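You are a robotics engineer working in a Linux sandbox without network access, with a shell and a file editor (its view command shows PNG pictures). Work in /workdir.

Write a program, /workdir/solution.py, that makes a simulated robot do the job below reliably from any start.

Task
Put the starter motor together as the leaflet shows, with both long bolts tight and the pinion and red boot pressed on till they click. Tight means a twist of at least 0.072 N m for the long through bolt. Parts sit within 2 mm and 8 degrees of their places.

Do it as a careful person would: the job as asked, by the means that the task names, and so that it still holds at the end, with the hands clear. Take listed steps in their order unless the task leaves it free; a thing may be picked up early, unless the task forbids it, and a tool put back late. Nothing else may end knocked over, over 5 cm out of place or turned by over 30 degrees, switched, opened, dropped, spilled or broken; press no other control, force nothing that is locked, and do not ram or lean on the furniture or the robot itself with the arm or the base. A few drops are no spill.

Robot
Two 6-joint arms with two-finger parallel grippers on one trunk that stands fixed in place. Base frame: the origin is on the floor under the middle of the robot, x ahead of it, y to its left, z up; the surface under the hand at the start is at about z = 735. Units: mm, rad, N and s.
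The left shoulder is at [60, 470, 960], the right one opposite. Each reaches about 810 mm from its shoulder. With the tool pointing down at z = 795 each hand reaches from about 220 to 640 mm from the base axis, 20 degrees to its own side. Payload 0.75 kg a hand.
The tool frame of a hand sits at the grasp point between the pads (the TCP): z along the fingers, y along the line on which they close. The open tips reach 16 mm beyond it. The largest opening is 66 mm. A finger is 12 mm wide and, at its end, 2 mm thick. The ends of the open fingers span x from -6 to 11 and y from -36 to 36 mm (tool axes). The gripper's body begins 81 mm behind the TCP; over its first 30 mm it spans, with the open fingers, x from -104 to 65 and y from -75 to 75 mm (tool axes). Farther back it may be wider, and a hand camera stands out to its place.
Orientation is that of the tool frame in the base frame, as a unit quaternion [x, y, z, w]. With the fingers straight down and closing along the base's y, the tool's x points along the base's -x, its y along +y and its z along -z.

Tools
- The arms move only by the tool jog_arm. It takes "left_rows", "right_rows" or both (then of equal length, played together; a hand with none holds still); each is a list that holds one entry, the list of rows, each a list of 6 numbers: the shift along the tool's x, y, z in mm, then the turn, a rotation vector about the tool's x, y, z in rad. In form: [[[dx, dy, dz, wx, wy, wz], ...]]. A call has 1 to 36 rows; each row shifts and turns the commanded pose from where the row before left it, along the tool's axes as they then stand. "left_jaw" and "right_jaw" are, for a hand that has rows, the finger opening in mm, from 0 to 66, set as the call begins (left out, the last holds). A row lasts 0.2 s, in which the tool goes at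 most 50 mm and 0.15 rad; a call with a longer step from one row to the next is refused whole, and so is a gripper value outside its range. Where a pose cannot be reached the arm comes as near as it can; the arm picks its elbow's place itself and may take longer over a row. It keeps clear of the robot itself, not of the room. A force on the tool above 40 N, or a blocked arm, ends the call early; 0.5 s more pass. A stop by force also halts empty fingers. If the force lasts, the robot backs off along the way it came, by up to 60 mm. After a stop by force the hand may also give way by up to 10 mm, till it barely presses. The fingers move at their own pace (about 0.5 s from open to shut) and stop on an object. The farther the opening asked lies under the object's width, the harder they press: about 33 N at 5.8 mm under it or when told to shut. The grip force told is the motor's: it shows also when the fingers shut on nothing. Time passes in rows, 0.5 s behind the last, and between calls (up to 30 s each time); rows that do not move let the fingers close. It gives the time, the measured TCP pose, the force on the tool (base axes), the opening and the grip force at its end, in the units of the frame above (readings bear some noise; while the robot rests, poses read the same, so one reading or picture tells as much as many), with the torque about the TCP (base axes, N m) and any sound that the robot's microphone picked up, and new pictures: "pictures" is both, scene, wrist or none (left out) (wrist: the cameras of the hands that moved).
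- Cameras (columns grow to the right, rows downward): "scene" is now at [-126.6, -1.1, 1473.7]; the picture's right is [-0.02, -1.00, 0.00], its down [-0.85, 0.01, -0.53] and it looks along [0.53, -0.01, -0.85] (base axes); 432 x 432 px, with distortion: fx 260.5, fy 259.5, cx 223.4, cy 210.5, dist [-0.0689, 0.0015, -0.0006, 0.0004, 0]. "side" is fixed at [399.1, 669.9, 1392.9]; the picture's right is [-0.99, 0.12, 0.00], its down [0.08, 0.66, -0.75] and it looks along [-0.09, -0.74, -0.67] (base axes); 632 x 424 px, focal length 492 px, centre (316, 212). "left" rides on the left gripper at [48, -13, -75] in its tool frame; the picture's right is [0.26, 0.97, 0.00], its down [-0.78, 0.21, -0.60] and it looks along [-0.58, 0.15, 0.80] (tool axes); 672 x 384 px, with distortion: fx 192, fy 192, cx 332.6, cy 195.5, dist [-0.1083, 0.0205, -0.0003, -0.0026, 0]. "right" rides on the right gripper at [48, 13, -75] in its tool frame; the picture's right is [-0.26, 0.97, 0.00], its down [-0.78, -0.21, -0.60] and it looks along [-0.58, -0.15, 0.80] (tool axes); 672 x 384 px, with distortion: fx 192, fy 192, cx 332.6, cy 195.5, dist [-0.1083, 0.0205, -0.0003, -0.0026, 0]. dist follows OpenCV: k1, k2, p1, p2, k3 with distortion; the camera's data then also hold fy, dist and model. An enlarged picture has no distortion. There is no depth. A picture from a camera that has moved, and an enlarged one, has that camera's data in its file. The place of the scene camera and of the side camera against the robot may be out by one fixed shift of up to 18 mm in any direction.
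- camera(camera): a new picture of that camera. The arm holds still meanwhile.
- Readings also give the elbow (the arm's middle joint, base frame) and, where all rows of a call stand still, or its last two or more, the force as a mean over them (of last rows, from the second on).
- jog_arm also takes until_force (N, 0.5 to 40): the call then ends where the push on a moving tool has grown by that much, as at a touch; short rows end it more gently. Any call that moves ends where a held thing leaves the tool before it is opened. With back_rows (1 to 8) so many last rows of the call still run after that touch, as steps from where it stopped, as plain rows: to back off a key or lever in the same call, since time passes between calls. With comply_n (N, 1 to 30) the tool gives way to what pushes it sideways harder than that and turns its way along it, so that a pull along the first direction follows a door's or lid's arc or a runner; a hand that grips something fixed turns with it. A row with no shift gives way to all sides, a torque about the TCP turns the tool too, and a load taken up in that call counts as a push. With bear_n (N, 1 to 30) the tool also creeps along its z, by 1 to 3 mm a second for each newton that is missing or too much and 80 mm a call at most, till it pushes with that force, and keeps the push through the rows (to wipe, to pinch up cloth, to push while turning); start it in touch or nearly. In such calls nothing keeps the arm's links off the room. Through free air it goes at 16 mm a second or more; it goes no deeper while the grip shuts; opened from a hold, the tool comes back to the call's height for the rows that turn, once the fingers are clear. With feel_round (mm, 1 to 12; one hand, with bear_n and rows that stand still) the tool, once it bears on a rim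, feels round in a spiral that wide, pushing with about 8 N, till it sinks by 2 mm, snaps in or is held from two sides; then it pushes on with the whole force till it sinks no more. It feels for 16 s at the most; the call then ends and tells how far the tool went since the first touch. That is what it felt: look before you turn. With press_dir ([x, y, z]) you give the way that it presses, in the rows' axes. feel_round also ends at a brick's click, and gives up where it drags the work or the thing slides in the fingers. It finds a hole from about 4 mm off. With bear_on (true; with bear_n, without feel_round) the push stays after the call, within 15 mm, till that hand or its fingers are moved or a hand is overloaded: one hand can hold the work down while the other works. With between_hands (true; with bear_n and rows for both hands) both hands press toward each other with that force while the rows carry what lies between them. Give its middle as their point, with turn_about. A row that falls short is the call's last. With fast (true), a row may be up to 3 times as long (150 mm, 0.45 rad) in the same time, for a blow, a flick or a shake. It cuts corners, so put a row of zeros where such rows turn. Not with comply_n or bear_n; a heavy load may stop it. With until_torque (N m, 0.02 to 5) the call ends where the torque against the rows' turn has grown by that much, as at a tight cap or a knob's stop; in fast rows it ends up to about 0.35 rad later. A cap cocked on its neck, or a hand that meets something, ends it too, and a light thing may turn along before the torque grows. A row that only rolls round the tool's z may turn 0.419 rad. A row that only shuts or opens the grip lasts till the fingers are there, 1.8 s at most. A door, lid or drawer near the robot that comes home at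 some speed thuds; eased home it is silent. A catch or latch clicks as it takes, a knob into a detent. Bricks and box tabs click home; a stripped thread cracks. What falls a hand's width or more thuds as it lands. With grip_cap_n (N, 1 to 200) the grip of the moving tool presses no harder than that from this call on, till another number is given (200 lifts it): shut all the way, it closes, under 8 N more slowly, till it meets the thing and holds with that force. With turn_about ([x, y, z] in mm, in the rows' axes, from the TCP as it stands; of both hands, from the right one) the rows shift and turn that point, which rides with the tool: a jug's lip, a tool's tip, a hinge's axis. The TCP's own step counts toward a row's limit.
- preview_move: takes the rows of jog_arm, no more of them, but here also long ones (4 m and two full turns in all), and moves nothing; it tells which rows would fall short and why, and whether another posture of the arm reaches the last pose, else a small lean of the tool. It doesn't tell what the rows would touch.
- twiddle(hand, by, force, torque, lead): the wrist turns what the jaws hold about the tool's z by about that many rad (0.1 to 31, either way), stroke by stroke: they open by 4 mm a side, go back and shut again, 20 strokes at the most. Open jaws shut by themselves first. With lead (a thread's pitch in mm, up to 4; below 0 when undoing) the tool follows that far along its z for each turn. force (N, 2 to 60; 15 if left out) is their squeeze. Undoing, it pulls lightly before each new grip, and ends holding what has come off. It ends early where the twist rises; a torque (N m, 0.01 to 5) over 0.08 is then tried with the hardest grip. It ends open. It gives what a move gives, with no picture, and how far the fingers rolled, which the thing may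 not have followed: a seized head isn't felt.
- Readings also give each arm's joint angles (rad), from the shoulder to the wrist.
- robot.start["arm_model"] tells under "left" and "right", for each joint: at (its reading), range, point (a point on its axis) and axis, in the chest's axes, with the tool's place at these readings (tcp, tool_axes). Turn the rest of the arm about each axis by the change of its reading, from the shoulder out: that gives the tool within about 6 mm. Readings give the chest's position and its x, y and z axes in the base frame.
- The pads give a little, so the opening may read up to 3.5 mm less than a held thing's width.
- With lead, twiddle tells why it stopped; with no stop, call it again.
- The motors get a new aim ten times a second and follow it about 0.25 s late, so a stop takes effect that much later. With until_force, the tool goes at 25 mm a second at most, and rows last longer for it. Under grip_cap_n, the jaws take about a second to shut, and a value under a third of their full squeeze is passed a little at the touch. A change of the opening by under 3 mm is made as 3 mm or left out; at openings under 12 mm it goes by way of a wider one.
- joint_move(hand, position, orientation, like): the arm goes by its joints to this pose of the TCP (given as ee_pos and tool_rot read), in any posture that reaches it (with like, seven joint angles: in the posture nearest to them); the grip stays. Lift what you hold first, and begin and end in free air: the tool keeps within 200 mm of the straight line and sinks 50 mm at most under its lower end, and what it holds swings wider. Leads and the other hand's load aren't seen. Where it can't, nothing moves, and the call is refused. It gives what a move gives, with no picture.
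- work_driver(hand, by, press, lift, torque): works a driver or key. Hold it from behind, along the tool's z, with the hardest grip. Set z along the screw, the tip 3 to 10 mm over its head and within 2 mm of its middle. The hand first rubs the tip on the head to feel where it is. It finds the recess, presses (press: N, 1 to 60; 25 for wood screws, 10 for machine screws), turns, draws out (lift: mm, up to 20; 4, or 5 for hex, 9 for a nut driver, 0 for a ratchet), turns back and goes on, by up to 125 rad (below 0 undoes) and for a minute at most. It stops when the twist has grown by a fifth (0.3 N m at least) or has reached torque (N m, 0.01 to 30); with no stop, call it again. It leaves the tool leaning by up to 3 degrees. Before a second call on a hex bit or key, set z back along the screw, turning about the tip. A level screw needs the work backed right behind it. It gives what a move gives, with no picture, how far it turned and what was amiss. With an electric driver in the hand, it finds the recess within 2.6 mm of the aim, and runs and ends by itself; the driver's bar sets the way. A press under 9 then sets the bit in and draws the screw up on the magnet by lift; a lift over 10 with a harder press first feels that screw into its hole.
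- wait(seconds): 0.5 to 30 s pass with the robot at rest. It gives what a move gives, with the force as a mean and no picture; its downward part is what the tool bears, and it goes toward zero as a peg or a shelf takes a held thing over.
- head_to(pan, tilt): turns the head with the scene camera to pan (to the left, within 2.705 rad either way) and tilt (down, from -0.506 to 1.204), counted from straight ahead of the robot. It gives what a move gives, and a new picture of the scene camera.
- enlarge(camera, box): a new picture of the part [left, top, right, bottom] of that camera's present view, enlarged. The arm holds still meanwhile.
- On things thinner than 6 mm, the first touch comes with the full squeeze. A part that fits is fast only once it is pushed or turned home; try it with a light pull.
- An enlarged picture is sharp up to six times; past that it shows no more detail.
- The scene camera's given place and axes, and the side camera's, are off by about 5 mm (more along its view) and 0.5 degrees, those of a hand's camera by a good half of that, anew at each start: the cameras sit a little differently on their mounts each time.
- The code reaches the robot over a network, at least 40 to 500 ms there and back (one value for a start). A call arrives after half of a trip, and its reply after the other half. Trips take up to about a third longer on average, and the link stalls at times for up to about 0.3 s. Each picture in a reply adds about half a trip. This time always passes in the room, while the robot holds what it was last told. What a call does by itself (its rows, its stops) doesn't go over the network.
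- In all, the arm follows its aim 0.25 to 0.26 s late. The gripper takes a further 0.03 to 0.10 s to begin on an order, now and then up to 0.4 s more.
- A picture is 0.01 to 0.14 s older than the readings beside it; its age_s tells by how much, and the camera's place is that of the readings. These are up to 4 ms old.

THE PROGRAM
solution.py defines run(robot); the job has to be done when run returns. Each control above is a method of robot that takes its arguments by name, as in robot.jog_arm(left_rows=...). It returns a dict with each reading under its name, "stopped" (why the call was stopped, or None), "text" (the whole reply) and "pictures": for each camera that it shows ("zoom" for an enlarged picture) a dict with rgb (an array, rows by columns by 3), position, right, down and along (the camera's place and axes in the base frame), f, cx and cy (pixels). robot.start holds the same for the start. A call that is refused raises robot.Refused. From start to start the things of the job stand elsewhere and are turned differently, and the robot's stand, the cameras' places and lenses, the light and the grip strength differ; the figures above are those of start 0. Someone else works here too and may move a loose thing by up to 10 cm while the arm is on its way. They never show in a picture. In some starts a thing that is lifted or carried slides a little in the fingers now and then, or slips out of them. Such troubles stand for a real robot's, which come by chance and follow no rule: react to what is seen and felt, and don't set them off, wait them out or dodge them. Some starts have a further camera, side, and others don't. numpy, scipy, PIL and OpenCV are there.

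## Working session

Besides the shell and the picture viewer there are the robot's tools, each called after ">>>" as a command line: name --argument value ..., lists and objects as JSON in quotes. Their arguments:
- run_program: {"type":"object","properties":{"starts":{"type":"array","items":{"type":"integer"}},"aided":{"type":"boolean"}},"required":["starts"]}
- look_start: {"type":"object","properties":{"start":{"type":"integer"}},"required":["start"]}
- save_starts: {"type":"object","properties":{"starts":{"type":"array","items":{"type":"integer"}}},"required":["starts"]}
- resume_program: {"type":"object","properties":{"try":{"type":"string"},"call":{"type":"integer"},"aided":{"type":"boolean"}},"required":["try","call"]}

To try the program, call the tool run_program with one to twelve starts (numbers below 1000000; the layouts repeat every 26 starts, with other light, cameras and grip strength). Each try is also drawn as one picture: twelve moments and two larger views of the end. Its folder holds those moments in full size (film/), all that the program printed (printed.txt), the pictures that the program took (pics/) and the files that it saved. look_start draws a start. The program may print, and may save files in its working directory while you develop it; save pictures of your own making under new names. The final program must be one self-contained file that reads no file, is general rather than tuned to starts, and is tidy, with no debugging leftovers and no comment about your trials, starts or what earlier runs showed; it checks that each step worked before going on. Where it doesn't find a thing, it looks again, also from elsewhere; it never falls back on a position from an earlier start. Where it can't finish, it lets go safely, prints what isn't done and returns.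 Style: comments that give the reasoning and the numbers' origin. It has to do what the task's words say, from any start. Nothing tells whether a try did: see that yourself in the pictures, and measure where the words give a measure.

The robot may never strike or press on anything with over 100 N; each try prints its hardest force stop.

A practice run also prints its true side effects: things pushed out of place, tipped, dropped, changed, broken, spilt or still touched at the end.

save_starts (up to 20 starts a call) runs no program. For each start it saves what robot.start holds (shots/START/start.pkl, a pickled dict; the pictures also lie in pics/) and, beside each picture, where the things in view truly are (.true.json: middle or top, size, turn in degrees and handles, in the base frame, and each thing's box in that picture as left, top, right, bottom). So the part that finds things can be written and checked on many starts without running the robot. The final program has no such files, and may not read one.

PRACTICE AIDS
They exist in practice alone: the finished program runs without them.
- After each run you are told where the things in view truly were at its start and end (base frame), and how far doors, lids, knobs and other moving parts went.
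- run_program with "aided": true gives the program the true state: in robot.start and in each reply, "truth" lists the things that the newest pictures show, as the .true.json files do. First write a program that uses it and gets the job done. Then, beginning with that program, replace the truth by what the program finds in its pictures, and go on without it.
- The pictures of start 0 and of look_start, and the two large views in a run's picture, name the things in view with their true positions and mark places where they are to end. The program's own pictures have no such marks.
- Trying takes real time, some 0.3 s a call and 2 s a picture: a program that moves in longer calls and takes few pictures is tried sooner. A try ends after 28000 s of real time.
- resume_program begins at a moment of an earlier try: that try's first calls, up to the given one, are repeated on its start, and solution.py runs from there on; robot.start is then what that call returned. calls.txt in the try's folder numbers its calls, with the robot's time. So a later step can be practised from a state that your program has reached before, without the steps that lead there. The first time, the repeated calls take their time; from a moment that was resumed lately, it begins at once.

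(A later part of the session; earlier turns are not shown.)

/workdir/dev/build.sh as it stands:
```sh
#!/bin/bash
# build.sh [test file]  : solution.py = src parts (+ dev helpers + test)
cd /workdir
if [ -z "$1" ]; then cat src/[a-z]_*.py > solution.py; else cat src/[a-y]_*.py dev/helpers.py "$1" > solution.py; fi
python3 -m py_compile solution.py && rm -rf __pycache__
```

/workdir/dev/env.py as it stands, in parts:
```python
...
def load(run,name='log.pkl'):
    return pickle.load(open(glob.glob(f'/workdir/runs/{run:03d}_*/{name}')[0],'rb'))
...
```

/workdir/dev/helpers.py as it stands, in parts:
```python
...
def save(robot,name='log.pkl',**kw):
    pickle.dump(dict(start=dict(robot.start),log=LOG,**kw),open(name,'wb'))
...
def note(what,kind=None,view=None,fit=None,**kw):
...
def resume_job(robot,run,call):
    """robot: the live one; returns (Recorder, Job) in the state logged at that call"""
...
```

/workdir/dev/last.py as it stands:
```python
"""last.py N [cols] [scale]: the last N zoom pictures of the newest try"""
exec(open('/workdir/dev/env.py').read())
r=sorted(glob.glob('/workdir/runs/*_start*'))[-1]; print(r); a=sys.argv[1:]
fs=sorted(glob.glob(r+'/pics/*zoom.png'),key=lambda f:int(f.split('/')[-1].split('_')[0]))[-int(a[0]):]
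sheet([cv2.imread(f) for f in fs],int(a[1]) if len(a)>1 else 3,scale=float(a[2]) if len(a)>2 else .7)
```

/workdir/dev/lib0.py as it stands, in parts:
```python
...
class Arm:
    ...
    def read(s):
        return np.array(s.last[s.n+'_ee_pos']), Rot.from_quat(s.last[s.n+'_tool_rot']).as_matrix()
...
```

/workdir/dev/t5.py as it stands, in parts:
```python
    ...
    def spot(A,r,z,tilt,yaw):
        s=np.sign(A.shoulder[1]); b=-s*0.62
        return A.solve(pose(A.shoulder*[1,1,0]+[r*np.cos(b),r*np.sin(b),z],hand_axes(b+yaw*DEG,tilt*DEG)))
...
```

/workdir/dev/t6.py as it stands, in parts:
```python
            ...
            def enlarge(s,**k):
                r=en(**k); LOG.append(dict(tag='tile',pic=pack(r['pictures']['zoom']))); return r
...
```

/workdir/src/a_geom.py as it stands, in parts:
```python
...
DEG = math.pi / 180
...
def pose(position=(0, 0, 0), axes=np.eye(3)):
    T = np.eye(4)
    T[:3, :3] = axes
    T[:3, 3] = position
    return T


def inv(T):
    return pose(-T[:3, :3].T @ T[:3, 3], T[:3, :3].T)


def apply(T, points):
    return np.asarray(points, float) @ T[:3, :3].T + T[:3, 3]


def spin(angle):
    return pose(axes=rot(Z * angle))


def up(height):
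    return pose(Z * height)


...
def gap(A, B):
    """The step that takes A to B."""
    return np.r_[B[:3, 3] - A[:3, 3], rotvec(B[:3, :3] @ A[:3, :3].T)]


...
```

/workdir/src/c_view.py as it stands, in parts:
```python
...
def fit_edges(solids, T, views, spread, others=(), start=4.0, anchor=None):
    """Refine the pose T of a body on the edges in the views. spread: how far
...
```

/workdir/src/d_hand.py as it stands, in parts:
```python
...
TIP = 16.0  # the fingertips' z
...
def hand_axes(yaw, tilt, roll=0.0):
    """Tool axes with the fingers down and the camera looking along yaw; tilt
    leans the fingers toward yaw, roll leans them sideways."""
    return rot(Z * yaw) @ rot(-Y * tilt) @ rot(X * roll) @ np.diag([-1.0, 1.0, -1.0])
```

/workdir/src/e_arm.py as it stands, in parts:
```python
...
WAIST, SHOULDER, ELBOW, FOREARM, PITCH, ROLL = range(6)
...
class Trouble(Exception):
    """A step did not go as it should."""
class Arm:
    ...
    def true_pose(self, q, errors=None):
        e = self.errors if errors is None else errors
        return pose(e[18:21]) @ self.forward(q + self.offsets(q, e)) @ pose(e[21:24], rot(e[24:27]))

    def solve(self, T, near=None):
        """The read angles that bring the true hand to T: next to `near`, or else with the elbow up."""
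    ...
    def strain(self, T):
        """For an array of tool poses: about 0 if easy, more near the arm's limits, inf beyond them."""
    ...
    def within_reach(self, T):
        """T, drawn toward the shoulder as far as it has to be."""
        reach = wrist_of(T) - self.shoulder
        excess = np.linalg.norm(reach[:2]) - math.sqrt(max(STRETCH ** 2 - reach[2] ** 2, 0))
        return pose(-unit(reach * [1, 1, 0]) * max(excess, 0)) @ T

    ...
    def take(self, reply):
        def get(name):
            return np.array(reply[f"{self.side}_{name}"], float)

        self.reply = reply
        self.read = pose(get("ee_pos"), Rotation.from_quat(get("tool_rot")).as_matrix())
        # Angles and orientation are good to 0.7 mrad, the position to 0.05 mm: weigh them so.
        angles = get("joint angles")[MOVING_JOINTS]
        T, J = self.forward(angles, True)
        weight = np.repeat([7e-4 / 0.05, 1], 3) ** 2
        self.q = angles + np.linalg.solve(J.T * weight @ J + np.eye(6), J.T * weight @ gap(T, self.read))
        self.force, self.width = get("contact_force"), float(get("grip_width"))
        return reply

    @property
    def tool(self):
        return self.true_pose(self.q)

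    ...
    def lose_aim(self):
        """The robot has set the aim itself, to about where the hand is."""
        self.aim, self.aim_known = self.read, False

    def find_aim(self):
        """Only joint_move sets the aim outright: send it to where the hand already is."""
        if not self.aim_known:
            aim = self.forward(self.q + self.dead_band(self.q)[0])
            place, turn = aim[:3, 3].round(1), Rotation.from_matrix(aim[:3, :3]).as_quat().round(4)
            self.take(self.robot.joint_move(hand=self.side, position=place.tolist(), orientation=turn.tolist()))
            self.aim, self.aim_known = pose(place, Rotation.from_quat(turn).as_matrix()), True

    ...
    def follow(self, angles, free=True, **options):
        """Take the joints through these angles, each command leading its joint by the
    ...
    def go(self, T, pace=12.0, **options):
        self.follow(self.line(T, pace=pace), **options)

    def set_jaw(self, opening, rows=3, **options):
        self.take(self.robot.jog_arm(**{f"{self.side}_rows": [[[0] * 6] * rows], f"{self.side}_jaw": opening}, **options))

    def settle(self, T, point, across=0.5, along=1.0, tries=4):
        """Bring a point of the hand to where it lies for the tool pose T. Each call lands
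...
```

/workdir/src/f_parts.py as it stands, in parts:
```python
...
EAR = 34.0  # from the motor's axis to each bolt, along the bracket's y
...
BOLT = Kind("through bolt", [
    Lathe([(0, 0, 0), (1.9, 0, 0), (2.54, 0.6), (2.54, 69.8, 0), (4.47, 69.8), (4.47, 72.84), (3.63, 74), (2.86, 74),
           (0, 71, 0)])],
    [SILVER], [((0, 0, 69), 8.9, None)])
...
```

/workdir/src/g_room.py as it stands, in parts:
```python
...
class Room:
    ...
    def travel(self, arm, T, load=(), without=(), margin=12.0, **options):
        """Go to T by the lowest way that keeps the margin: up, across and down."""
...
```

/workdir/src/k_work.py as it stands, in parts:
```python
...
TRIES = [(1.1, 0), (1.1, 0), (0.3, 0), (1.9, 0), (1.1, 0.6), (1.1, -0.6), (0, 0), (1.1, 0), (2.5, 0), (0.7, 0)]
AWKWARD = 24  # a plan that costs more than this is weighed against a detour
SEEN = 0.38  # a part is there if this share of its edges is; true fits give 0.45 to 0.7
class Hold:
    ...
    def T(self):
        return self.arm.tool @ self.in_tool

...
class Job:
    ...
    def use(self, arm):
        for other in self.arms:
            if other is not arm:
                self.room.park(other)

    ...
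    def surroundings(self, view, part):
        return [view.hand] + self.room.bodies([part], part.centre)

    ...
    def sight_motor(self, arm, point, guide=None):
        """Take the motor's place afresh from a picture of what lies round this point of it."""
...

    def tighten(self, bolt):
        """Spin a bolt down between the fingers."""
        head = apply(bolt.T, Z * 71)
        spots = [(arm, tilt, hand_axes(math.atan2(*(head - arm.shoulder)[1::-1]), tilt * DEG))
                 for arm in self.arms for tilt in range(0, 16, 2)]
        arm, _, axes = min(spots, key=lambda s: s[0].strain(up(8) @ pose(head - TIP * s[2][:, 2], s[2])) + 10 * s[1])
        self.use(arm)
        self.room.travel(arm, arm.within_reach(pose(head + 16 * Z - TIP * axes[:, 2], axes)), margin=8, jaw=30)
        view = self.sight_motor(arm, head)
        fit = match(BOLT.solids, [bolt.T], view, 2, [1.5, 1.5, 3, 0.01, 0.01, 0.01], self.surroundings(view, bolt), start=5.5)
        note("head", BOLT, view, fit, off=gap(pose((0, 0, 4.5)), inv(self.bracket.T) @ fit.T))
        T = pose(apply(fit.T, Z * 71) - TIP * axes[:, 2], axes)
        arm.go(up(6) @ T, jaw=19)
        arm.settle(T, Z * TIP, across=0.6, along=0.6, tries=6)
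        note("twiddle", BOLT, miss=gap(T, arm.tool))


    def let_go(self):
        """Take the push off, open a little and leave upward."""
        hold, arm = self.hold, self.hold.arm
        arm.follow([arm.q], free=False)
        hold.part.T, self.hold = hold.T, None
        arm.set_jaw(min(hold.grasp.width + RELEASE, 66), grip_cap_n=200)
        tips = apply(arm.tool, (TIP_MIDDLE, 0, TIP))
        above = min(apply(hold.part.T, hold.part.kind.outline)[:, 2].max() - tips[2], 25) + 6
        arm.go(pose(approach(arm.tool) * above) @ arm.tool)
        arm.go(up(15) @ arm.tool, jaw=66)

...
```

View /tmp/a.png

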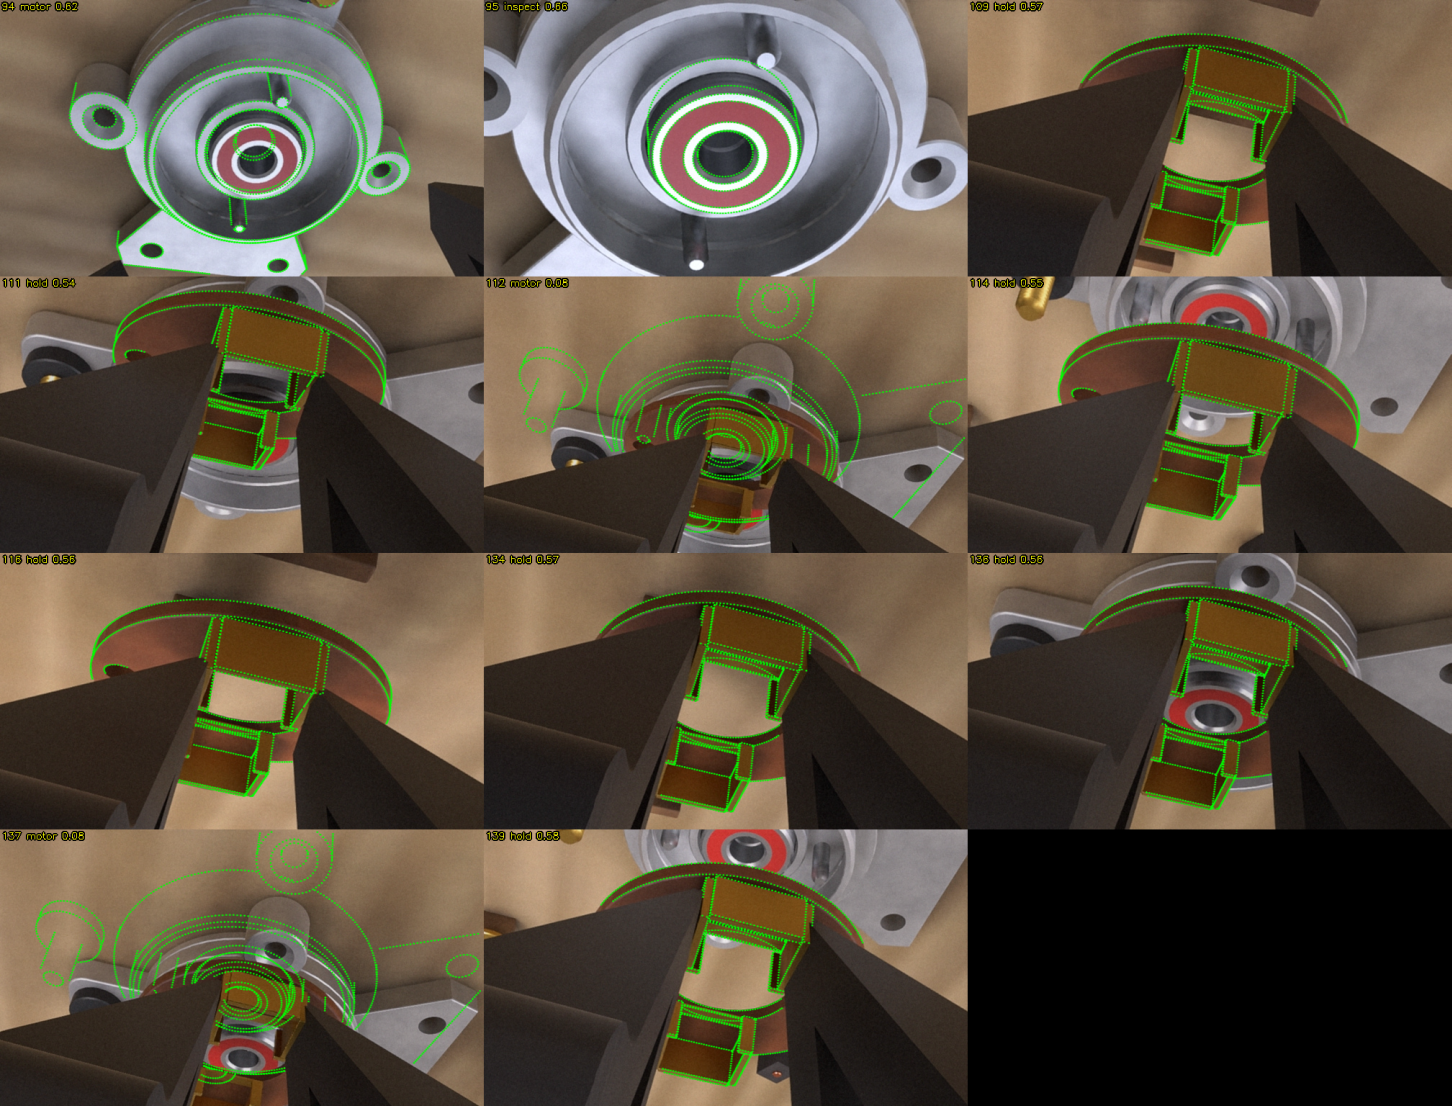

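View /workdir/runs/032_start2/film.png

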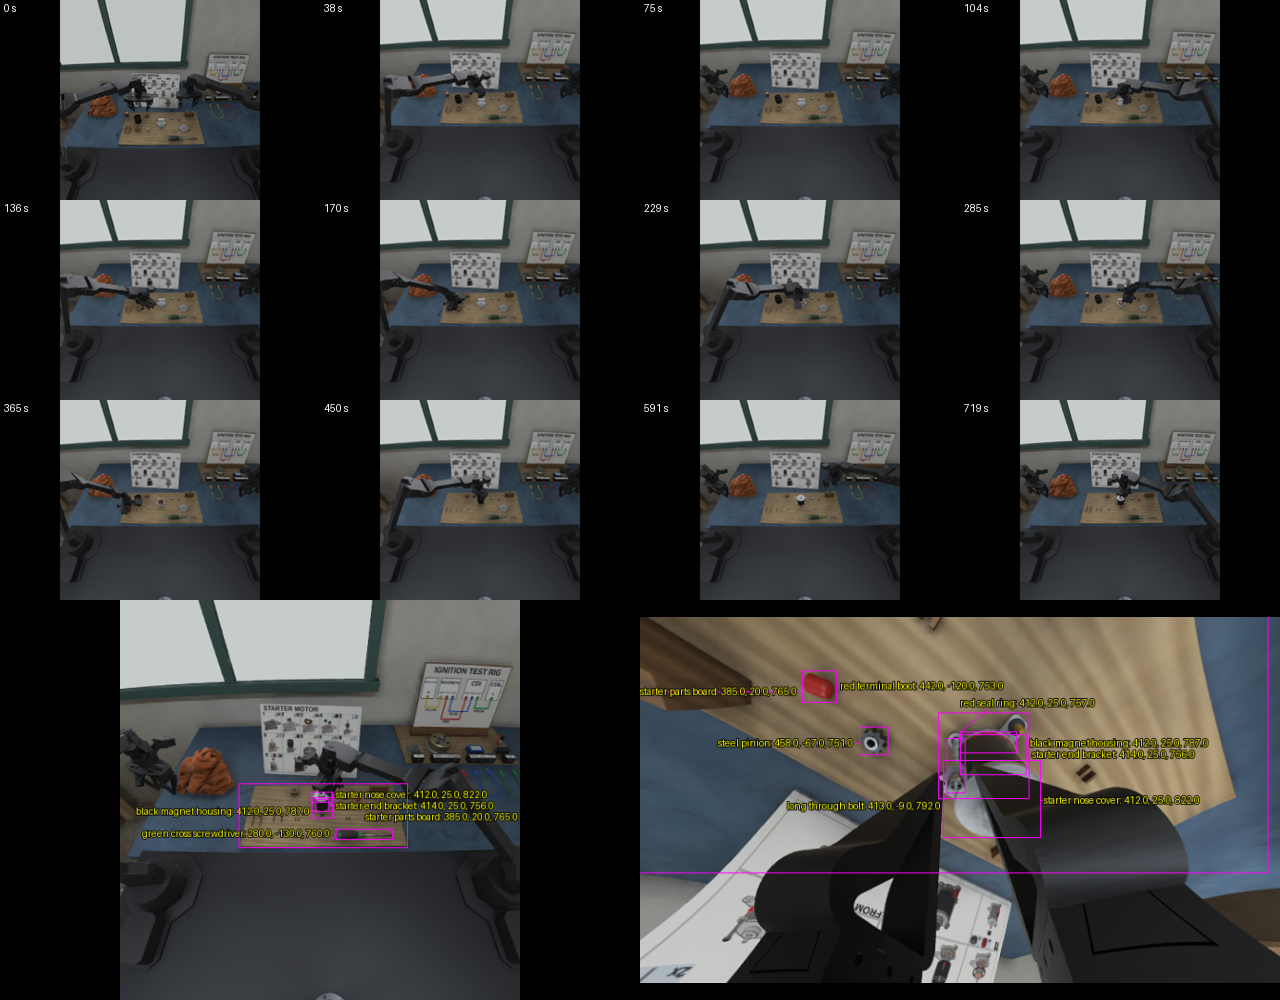

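```bash
cd /workdir && cat > dev/x1.py <<'E'
def run(robot):
    robot,job=resume_job(robot,'032_start2',444)
    arm=min(job.arms,key=lambda a:a.tool[2,3]); print(arm.side,arm.q,arm.tool[:3,3])
    def pic(): robot.enlarge(camera=arm.side,box=[250,110,420,207])
    pic()
    for k in range(3):
        r=robot.twiddle(hand=arm.side,by=25,force=15,torque=0.12,lead=0.8); arm.take(r)
        print([l for l in r['text'].split('\n') if not l.startswith(('left_j','right_j','chest','head',('left' if arm.side=='right' else 'right')))]); print({k:v for k,v in r.items() if not k.startswith(('left','right','text','chest','head'))},arm.q,arm.tool[:3,3]); pic()
    save(robot)
E
dev/build.sh dev/x1.py
```

```text
(no output)
```

>>> resume_program --try "032_start2" --call 444

```text
start 2: the program ran to its end; ended at 867 s after 7 calls; force stops 0; side effects: none; picture: runs/033_start2/film.png
truly, at the start (base frame, mm): starter end bracket middle [412.0, 20.0, 756.0], turned -90.0 degrees; ball bearing middle [355.0, 120.0, 756.0], turned -90.0 degrees; brown brush holder middle [355.0, 195.0, 758.0], turned -90.0 degrees; carbon brush middle [554.0, -65.0, 741.0], turned 45.0 degrees; carbon brush middle [314.0, 347.0, 741.0], turned -153.0 degrees; starter armature middle [477.0, 304.0, 795.0], turned 65.0 degrees; red seal ring middle [355.0, 275.0, 754.0], turned -90.0 degrees; black magnet housing middle [437.0, 206.0, 773.0], turned 78.0 degrees; brass shim middle [355.0, -75.0, 754.0], turned -90.0 degrees; starter nose cover middle [365.0, -150.0, 756.0], turned -90.0 degrees; long through bolt middle [485.0, -185.0, 782.0], turned -90.0 degrees; long through bolt middle [485.0, -235.0, 782.0], turned -90.0 degrees; steel pinion middle [458.0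, -67.0, 751.0], turned -17.0 degrees; red terminal boot middle [442.0, -120.0, 752.0], turned -167.0 degrees; green cross screwdriver middle [280.0, -130.0, 760.0], turned -90.0 degrees; starter parts board middle [385.0, 20.0, 765.0], turned -90.0 degrees
truly, at the end (base frame, mm): starter end bracket middle [412.0, 42.0, 756.0], turned -97.0 degrees; ball bearing middle [410.0, 42.0, 756.0], turned -112.0 degrees; brown brush holder middle [410.0, 42.0, 763.0], turned -98.0 degrees; carbon brush middle [408.0, 27.0, 766.0], turned 82.0 degrees; carbon brush middle [411.0, 56.0, 766.0], turned 82.0 degrees; starter armature middle [410.0, 42.0, 798.0], turned 25.0 degrees; red seal ring middle [410.0, 42.0, 757.0], turned -127.0 degrees; black magnet housing middle [411.0, 43.0, 787.0], turned 66.0 degrees; brass shim middle [410.0, 42.0, 813.0], turned -87.0 degrees; starter nose cover middle [410.0, 43.0, 822.0], turned -97.0 degrees; long through bolt middle [414.0, 76.0, 792.0], turned -42.0 degrees; long through bolt middle [406.0, 8.0, 792.0], turned -28.0 degrees; steel pinion middle [458.0, -67.0, 751.0], turned -17.0 degrees; red terminal boot middle [442.0, -120.0, 753.0], turned -167.0 degrees; starter parts board middle [385.0, 20.0, 765.0], turned -90.0 degrees; green cross screwdriver middle [280.0, -130.0, 760.0], turned -90.0 degrees
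right [ 0.92  0.99  0.69 -0.    1.47  0.02] [405.64 -13.83 842.08]
['clock: 791.6', 'right_ee_pos: [411.8, -7.6, 816.0]', 'right_tool_rot: [0.808, 0.59, -0.006, -0.001]', 'right_contact_force: [3.5, 3.3, -0.9]', 'right_wrist_torque: [0.05, -0.04, 0.0]', 'right_grip_width: 65.8', 'right_grip_force: 0.1', 'right_elbow: [234.0, -241.9, 1064.8]', 'stopped: the force on the tool changed by as much as was asked; the commanded pose is now the measured one', 'fingers rolled: 5.76', 'strokes: 5']
{'stopped': 'the force on the tool changed by as much as was asked; the commanded pose is now the measured one', 'clock': 791.6, 'fingers rolled': 5.76, 'strokes': 5, 'pictures': {}} [0.92 1.02 0.71 0.01 1.41 2.8 ] [405.69  -9.96 817.19]
['clock: 823.5', 'right_ee_pos: [407.9, -14.1, 792.2]', 'right_tool_rot: [0.878, 0.478, -0.01, 0.0]', 'right_contact_force: [1.7, 1.9, 3.6]', 'right_mean force: [0.08, -0.17, 1.38]', 'right_wrist_torque: [-0.03, 0.04, -0.02]', 'right_grip_width: 5.2', 'right_grip_force: 17.0', 'right_elbow: [234.1, -243.0, 1067.0]', 'fingers rolled: 0.035', 'strokes: 2', 'stopped: the grip shut on nothing']
{'stopped': 'the grip shut on nothing', 'clock': 823.5, 'fingers rolled': 0.035, 'strokes': 2, 'pictures': {}} [0.92 1.02 0.81 0.01 1.33 3.06] [402.11 -16.5  793.35]
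['clock: 866.8', 'right_ee_pos: [407.4, -17.3, 791.1]', 'right_tool_rot: [0.703, 0.711, -0.016, -0.004]', 'right_contact_force: [-1.2, -2.3, -0.2]', 'right_mean force: [-1.81, -2.68, -0.09]', 'right_wrist_torque: [0.07, -0.05, -0.02]', 'right_grip_width: 0.0', 'right_grip_force: 0.0', 'right_elbow: [235.1, -243.1, 1067.1]', 'fingers rolled: 0.017', 'strokes: 1', 'stopped: the grip shut on nothing']
{'stopped': 'the grip shut on nothing', 'clock': 866.8, 'fingers rolled': 0.017, 'strokes': 1, 'pictures': {}} [0.91 1.02 0.81 0.01 1.34 2.47] [401.03 -19.68 792.24]
```

View /workdir/runs/033_start2/film.png

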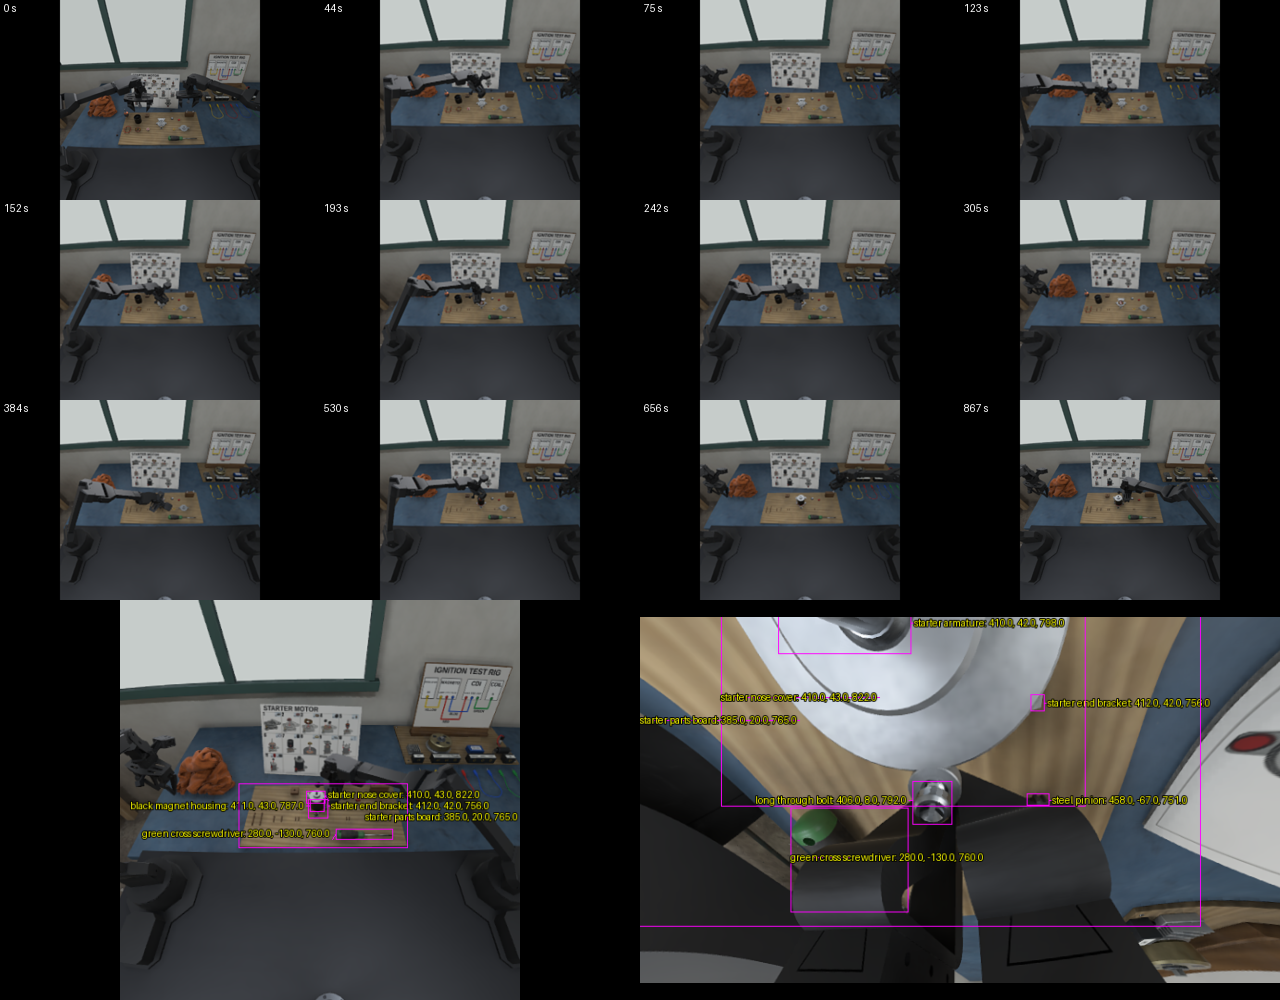

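```bash
cd /workdir; rm -f /tmp/a.png; python3 dev/last.py 4 2 0.8; cat runs/033_start2/calls.txt | tail -8; ls runs/033_start2/film; python3 - <<'E'
import pickle
d=pickle.load(open('/workdir/runs/033_start2/log.pkl','rb'))
for e in d['log']:
    if e['tag']=='call': print(e['text']); break
E
```

```text
/workdir/runs/033_start2
444 718.8 s jog_arm
445 719.0 s enlarge
446 791.6 s twiddle
447 791.7 s enlarge
448 823.5 s twiddle
449 823.6 s enlarge
450 866.8 s twiddle
451 866.9 s enlarge
00_0s.png
01_44s.png
02_75s.png
03_123s.png
04_152s.png
05_193s.png
06_242s.png
07_305s.png
08_384s.png
09_530s.png
10_656s.png
11_867s.png
clock: 791.6
left_ee_pos: [333.2, 513.6, 963.3]
left_tool_rot: [0.148, 0.989, -0.018, 0.011]
left_contact_force: [-1.0, 0.9, -0.1]
left_wrist_torque: [0.0, -0.02, -0.02]
left_grip_width: 65.8
left_grip_force: 0.1
left_joint angles: [-0.188, -0.218, 0.0, 2.14, 0.044, 1.215, -0.501]
left_elbow: [52.8, 468.7, 1266.0]
right_ee_pos: [411.8, -7.6, 816.0]
right_tool_rot: [0.808, 0.59, -0.006, -0.001]
right_contact_force: [3.5, 3.3, -0.9]
right_wrist_torque: [0.05, -0.04, 0.0]
right_grip_width: 65.8
right_grip_force: 0.1
right_joint angles: [0.918, 1.023, 0.0, 0.716, 0.007, 1.414, 2.796]
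right_elbow: [234.0, -241.9, 1064.8]
chest position: [-0.1, -0.1, 959.9]
chest axes: [[1.0, 0.0, 0.0], [0.0, 1.0, 0.0], [0.0, 0.0, 1.0]]
head pan, tilt: [0.0, 0.899]
stopped: the force on the tool changed by as much as was asked; the commanded pose is now the measured one
fingers rolled: 5.76
strokes: 5
```

View /tmp/a.png

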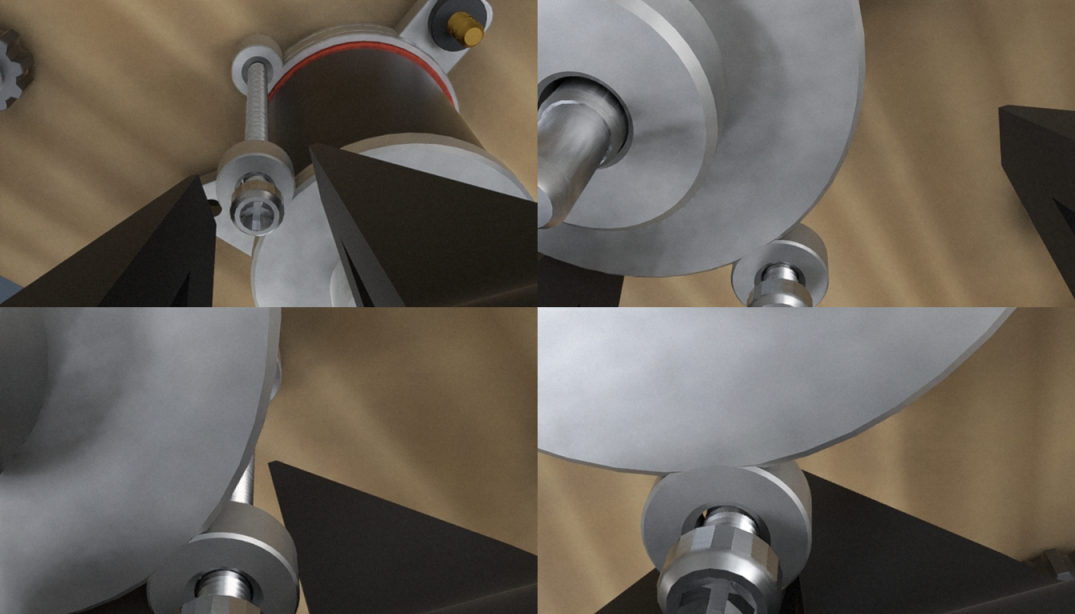

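```bash
cd /workdir && python3 - <<'E'
def sub(f,a,b,n=1):
    s=open(f).read(); assert a in s,(f,a); open(f,'w').write(s.replace(a,b) if n==0 else s.replace(a,b,n))
sub('src/e_arm.py','''    def set_jaw(self,''','''    def roll(self, angle, jaw=None, pace=0.41, **options):
        """Turn the hand about its own axis, all else at rest."""
        count = math.ceil(abs(angle) / pace)
        step = round(angle / count, 4)
        if jaw is not None:
            options[f"{self.side}_jaw"] = jaw
        self.aim = self.aim @ spin(step * count)
        self.take(self.robot.jog_arm(**{f"{self.side}_rows": [[[0, 0, 0, 0, 0, step]] * count]}, **options))
        if self.reply["stopped"]:
            self.lose_aim()

    def set_jaw(self,''')
E
cat > dev/x1.py <<'E'
def run(robot):
    robot,job=resume_job(robot,'032_start2',444)
    arm=min(job.arms,key=lambda a:a.tool[2,3]); T0=arm.tool; print(arm.limits[ROLL])
    def pic(): robot.enlarge(camera=arm.side,box=[250,110,420,207])
    def show(t):
        r=arm.reply; print(t,'%.0f'%r['clock'],'q%.2f'%arm.q[ROLL],apply(arm.tool,Z*16)-apply(T0,Z*16),'w',arm.width,r['right_grip_force'],'F',arm.force,'tq',r['right_wrist_torque'][2],'lag %.3f'%gap(arm.read,arm.aim)[5],r['stopped'] or '',r.get('sound',''))
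    arm.roll(-2.4); show('back')
    for k in range(12):
        arm.set_jaw(0,rows=1,grip_cap_n=15)
        arm.roll(4.8,until_torque=0.08); show('fwd')
        if arm.reply['stopped']: print(arm.reply['text'].split('\n')[-3:]); pic(); arm.find_aim(); show('aim'); break
        arm.set_jaw(16,rows=1); arm.roll(-4.8)
        if k%3==2: pic()
        arm.go(up(-0.6*(k+1))@T0@spin(-2.4)); 
    save(robot)
E
dev/build.sh dev/x1.py
```

```text
(no output)
```

>>> resume_program --try "032_start2" --call 444

```text
start 2: the program ran to its end; ended at 825 s after 58 calls; force stops 0; side effects: none; picture: runs/034_start2/film.png
truly, at the start (base frame, mm): starter end bracket middle [412.0, 20.0, 756.0], turned -90.0 degrees; ball bearing middle [355.0, 120.0, 756.0], turned -90.0 degrees; brown brush holder middle [355.0, 195.0, 758.0], turned -90.0 degrees; carbon brush middle [554.0, -65.0, 741.0], turned 45.0 degrees; carbon brush middle [314.0, 347.0, 741.0], turned -153.0 degrees; starter armature middle [477.0, 304.0, 795.0], turned 65.0 degrees; red seal ring middle [355.0, 275.0, 754.0], turned -90.0 degrees; black magnet housing middle [437.0, 206.0, 773.0], turned 78.0 degrees; brass shim middle [355.0, -75.0, 754.0], turned -90.0 degrees; starter nose cover middle [365.0, -150.0, 756.0], turned -90.0 degrees; long through bolt middle [485.0, -185.0, 782.0], turned -90.0 degrees; long through bolt middle [485.0, -235.0, 782.0], turned -90.0 degrees; steel pinion middle [458.0, -67.0, 751.0], turned -17.0 degrees; red terminal boot middle [442.0, -120.0, 752.0], turned -167.0 degrees; green cross screwdriver middle [280.0, -130.0, 760.0], turned -90.0 degrees; starter parts board middle [385.0, 20.0, 765.0], turned -90.0 degrees
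truly, at the end (base frame, mm): starter end bracket middle [415.0, 26.0, 756.0], turned -106.0 degrees; starter armature middle [414.0, 26.0, 798.0], turned 15.0 degrees; red seal ring middle [414.0, 27.0, 757.0], turned -136.0 degrees; black magnet housing middle [414.0, 27.0, 787.0], turned 56.0 degrees; starter nose cover middle [414.0, 26.0, 824.0], turned -106.0 degrees; long through bolt middle [424.0, 59.0, 794.0], turned -21.0 degrees; long through bolt middle [404.0, -6.0, 787.0], turned 145.0 degrees; steel pinion middle [458.0, -67.0, 751.0], turned -17.0 degrees; red terminal boot middle [442.0, -120.0, 753.0], turned -167.0 degrees; starter parts board middle [385.0, 20.0, 765.0], turned -90.0 degrees; green cross screwdriver middle [280.0, -130.0, 760.0], turned -90.0 degrees; starter leaflet middle [690.0, 75.0, 868.0], turned -95.0 degrees; orange work shirt middle [589.0, 545.0, 781.0], its own corners (two of the hem, then the upper outer ends) [[549.0, 585.0, 737.0], [483.0, 510.0, 737.0], [605.0, 485.0, 736.0], [513.0, 651.0, 736.0]], the middle of its top edge [590.0, 547.0, 737.0], 12% lying open
[-3.05  3.05]
back 721 q-2.36 [ 1.28 -0.12 -1.11] w 18.5 0.0 F [-3.2 -3.9 -1.2] tq -0.03 lag 0.012  
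fwd 725 q2.41 [-0.29  0.83  1.78] w 8.0 22.8 F [ 0.7  0.7 -1.5] tq 0.02 lag -0.013  
fwd 735 q2.41 [-2.7  -0.31 -1.21] w 8.0 23.8 F [-2.1 -3.7 -0.6] tq 0.02 lag -0.015  
fwd 744 q2.41 [-1.83 -0.32 -2.31] w 8.0 12.8 F [1.8 1.7 0. ] tq 0.02 lag -0.013  
fwd 755 q2.42 [ 0.24 -0.29 -2.39] w 8.0 19.4 F [-0.5 -0.5 -0.1] tq -0.01 lag -0.004  
fwd 764 q2.41 [-0.26  0.98  2.32] w 0.3 0.1 F [-1.4 -1.2 -0.9] tq 0.0 lag -0.010  
fwd 774 q2.41 [0.19 0.2  1.01] w 0.0 18.9 F [0.8 0.3 0.2] tq 0.0 lag -0.010  
fwd 784 q2.41 [-2.26 -0.51 -4.41] w 8.0 18.1 F [ 2.3  3.4 -0.1] tq 0.04 lag -0.013  
fwd 795 q2.41 [-1.8   0.56 -1.8 ] w 7.7 20.3 F [-2.1 -2.7  0.5] tq 0.02 lag -0.013  
fwd 804 q2.41 [-1.6  -0.39 -4.21] w 8.0 22.3 F [-1.2 -1.6  0.1] tq 0.01 lag -0.013  
fwd 816 q2.41 [-3.65  0.78 -4.59] w 7.7 20.2 F [3.2 5.5 3.9] tq 0.1 lag -0.013  
fwd 824 q-1.35 [ 0.66 -1.36 -5.2 ] w 0.0 25.8 F [0.3 0.9 0.6] tq -0.03 lag 0.000 stopped in row 3 (right hand): the held thing left the tool; the commanded pose is now the measured one 
['chest axes: [[1.0, 0.0, 0.0], [0.0, 1.0, 0.0], [0.0, 0.0, 1.0]]', 'head pan, tilt: [0.0, 0.899]', 'stopped in row 3 (right hand): the held thing left the tool; the commanded pose is now the measured one']
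aim 825 q-1.35 [ 0.86 -2.44 -5.11] w 0.0 26.0 F [ 2.   3.3 -0.5] tq 0.01 lag -0.001
```

```bash
cd /workdir; rm -f /tmp/a.png; python3 dev/last.py 4 2 0.8; python3 - <<'E'
import cv2
a=cv2.imread('/tmp/a.png'); f=cv2.imread('/workdir/runs/034_start2/film.png')[610:990,640:]
import numpy as np
b=np.zeros((f.shape[0],a.shape[1],3),np.uint8); b[:,:f.shape[1]]=f; cv2.imwrite('/tmp/a.png',np.vstack([a,b]))
E
```

```text
/workdir/runs/034_start2
```

View /tmp/a.png

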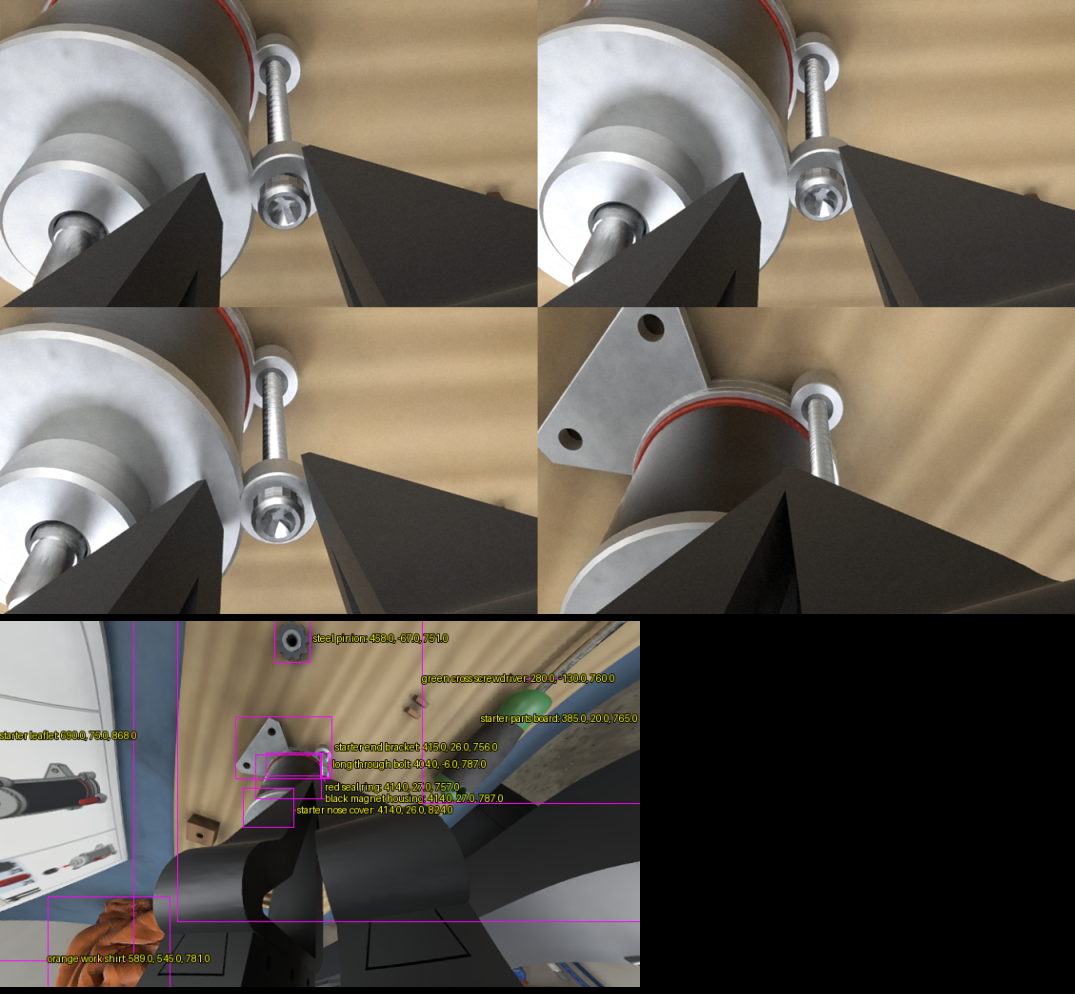

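```bash
cd /workdir && cat > dev/x1.py <<'E'
def run(robot):
    robot,job=resume_job(robot,'032_start2',444)
    arm=min(job.arms,key=lambda a:a.tool[2,3]); T0=up(22)@arm.tool
    arm.go(T0); q0=arm.solve(T0,arm.q)
    def err(T=T0): return apply(arm.tool,Z*16)-apply(T,Z*16)
    def rep(t,E): E=np.array(E); print(t,'mean',E.mean(0),'sd',E.std(0),'z',E[:,2].round(1))
    E=[]
    for k in range(8): arm.go(up(3)@T0); arm.go(T0); E.append(err())
    rep('plain',E)
    for name,dq in (('in',[3,-16,20,0,0,0]),('out',[3,0,-14,0,0,0])):
        E=[]
        for k in range(8):
            qa=arm.solve(T0,arm.q)+np.array(dq)/1000; qa[SHOULDER]-=0.004; qa[PITCH]-=(qa-q0)[SHOULDER]+(qa-q0)[ELBOW]
            if k==0: print('run-up from',gap(T0,arm.true_pose(qa)))
            arm.follow([qa,qa,qa,(qa+q0)/2,q0]); E.append(err())
        rep(name,E)
    E=[]
    for k in range(10):
        arm.roll([-2.8,5.6,-5.6][0 if k==0 else 2-k%2]); E.append(err())
    print(np.array(E).T.round(1))
    save(robot)
E
dev/build.sh dev/x1.py
```

```text
(no output)
```

>>> resume_program --try "032_start2" --call 444

```text
start 2: the program ran to its end; ended at 813 s after 43 calls; force stops 0; side effects: none; picture: runs/035_start2/film.png
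truly, at the start (base frame, mm): starter end bracket middle [412.0, 20.0, 756.0], turned -90.0 degrees; ball bearing middle [355.0, 120.0, 756.0], turned -90.0 degrees; brown brush holder middle [355.0, 195.0, 758.0], turned -90.0 degrees; carbon brush middle [554.0, -65.0, 741.0], turned 45.0 degrees; carbon brush middle [314.0, 347.0, 741.0], turned -153.0 degrees; starter armature middle [477.0, 304.0, 795.0], turned 65.0 degrees; red seal ring middle [355.0, 275.0, 754.0], turned -90.0 degrees; black magnet housing middle [437.0, 206.0, 773.0], turned 78.0 degrees; brass shim middle [355.0, -75.0, 754.0], turned -90.0 degrees; starter nose cover middle [365.0, -150.0, 756.0], turned -90.0 degrees; long through bolt middle [485.0, -185.0, 782.0], turned -90.0 degrees; long through bolt middle [485.0, -235.0, 782.0], turned -90.0 degrees; steel pinion middle [458.0, -67.0, 751.0], turned -17.0 degrees; red terminal boot middle [442.0, -120.0, 752.0], turned -167.0 degrees; green cross screwdriver middle [280.0, -130.0, 760.0], turned -90.0 degrees; starter parts board middle [385.0, 20.0, 765.0], turned -90.0 degrees
truly, at the end (base frame, mm): starter end bracket middle [414.0, 25.0, 756.0], turned -88.0 degrees; starter armature middle [412.0, 25.0, 798.0], turned 33.0 degrees; red seal ring middle [412.0, 25.0, 757.0], turned -119.0 degrees; black magnet housing middle [412.0, 25.0, 787.0], turned 73.0 degrees; starter nose cover middle [412.0, 25.0, 822.0], turned -88.0 degrees; long through bolt middle [411.0, 59.0, 792.0], turned -17.0 degrees; long through bolt middle [413.0, -9.0, 792.0], turned -56.0 degrees; steel pinion middle [458.0, -67.0, 751.0], turned -17.0 degrees; red terminal boot middle [442.0, -120.0, 753.0], turned -167.0 degrees; starter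 parts board middle [385.0, 20.0, 765.0], turned -90.0 degrees; green cross screwdriver middle [280.0, -130.0, 760.0], turned -90.0 degrees; starter leaflet middle [690.0, 75.0, 868.0], turned -95.0 degrees; orange work shirt middle [589.0, 545.0, 781.0], its own corners (two of the hem, then the upper outer ends) [[549.0, 585.0, 737.0], [483.0, 510.0, 737.0], [605.0, 485.0, 736.0], [513.0, 651.0, 736.0]], the middle of its top edge [590.0, 547.0, 737.0], 12% lying open
plain mean [-0.25 -0.56 -0.28] sd [0.31 0.62 1.71] z [ 1.9 -1.1 -0.1  1.7 -1.   1.4 -1.7 -3.2]
run-up from [-2.86 -0.91  5.61 -0.    0.    0.  ]
in mean [ 0.55 -0.13  1.61] sd [0.41 0.4  1.15] z [ 1.8  1.   3.4  2.8 -0.2  0.3  2.4  1.4]
run-up from [-1.54  0.85  6.52 -0.    0.    0.  ]
out mean [-0.43 -0.44 -2.01] sd [0.67 0.88 3.02] z [-2.  -4.7 -3.7  4.4 -4.3 -5.2 -0.3 -0.2]
[[ 1.6  0.9  1.2  1.2  1.3  0.7  1.1  0.6  1.5  1.2]
 [ 1.4  2.3  2.1  2.5  2.   2.8  1.4  2.2  2.2  2.5]
 [-0.5  2.3  0.1  1.4 -0.6  1.5  0.8  1.5  3.   2.8]]
```

```bash
cd /workdir && python3 - <<'E'
def sub(f,a,b,n=1):
    s=open(f).read(); assert a in s,(f,a); open(f,'w').write(s.replace(a,b) if n==0 else s.replace(a,b,n))
f='src/k_work.py'; s=open(f).read()
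i=s.index('    def tighten(self, bolt):'); j=s.index('    def let_go(self):')
s=s[:i]+'''    def reach_over(self, bolt):
        """Bring the arm that stands upright most easily over a bolt, with its wrist wound back."""
        head = apply(bolt.T, Z * HEAD)
        spots = [(arm, tilt, pose(head, hand_axes(math.atan2(*(head - arm.shoulder)[1::-1]), tilt * DEG)) @ up(-TIP))
                 for arm in self.arms for tilt in range(0, 16, 2)]
        arm, _, T = min(spots, key=lambda spot: spot[0].strain(spot[2]) + 10 * spot[1])
        self.use(arm)
        self.room.travel(arm, arm.within_reach(up(30) @ T), margin=15, jaw=19)
        arm.roll(-STROKE / 2 - arm.q[ROLL])
        arm.go(arm.within_reach(up(8) @ T @ spin(-STROKE / 2)))
        return arm, T @ spin(-STROKE / 2)

    def take_head(self, arm, bolt, T, squeeze):
        """Shut the fingertips on a bolt's head, which has to lie on the axis of the wrist."""
        for _ in range(4):
            view = self.sight_motor(arm, apply(bolt.T, Z * HEAD))
            fit = fit_edges(BOLT.solids, bolt.T, [view], [0.2, 0.2, 0.8, 0.003, 0.003, 0.001], self.surroundings(view, bolt))
            note("head", BOLT, view, fit, z=(inv(self.bracket.T) @ fit.T)[2, 3], was=bolt.in_motor[2, 3])
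            T = pose(apply(fit.T, Z * HEAD), T[:3, :3]) @ up(-TIP)
            arm.settle(T, Z * TIP, across=1.0, along=0.7, tries=10)
            arm.set_jaw(0, rows=1, grip_cap_n=squeeze)
            note("nip", BOLT, miss=apply(arm.tool, Z * TIP) - apply(T, Z * TIP), w=arm.width)
            if 7 < arm.width < 9.5:
                return
            arm.set_jaw(19, rows=1)
            arm.go(up(3) @ T)
        raise Trouble("the fingers miss the bolt's head")

    def stroke(self, arm, bolt, angle, push, torque):
        """Turn the bolt while pressing on it. Returns whether it met the torque."""
        arm.load, start = -push, arm.q[ROLL]
        arm.follow([arm.q], free=False)
        arm.roll(angle, until_torque=torque)
        arm.load, met = 0.0, arm.reply["stopped"]
        note("stroke", BOLT, turned=arm.q[ROLL] - start, twist=arm.twist, F=arm.force, w=arm.width, met=met)
        bolt.in_motor = up((start - arm.q[ROLL]) * LEAD / (2 * math.pi)) @ bolt.in_motor
        arm.find_aim()
        arm.follow([arm.q], free=False)
        arm.set_jaw(19, rows=1)
        arm.roll(-STROKE / 2 - arm.q[ROLL])
        return met

'''+s[j:]
s=s.replace('''AWKWARD = 24''','''HEAD = 71.2  # the height on a bolt at which the fingertips take it: 1.4 mm over its head's underside
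LEAD = 0.8  # of an M5 thread, mm a turn
STROKE = 5.6  # rad; the wrist rolls by 3.05 either way
AWKWARD = 24''')
open(f,'w').write(s)
sub('src/e_arm.py','''        return reply

''','''        self.twist = -get("wrist_torque") @ self.read[:3, 2]  # against the wrist's roll, N m
        return reply

''')
E
cat > dev/x1.py <<'E'
def run(robot):
    robot,job=resume_job(robot,'032_start2',444)
    arm=min(job.arms,key=lambda a:a.tool[2,3]); arm.go(up(30)@arm.tool)
    A,B=[p for p in job.fitted if p.kind is BOLT]
    for b,y in ((A,EAR),(B,-EAR)): b.in_motor=pose([0,y,10]); b.T=job.bracket.T@b.in_motor
    try:
        for bolt,n in ((B,5),(A,8),(B,4)):
            arm,T=job.reach_over(bolt)
            for k in range(n):
                job.take_head(arm,bolt,T,200)
                if job.stroke(arm,bolt,STROKE,4,0.05): break
            note('done',BOLT); arm.go(up(30)@arm.tool)
    except Exception: print(traceback.format_exc()[-400:])
    save(robot)
E
dev/build.sh dev/x1.py
```

```text
(no output)
```

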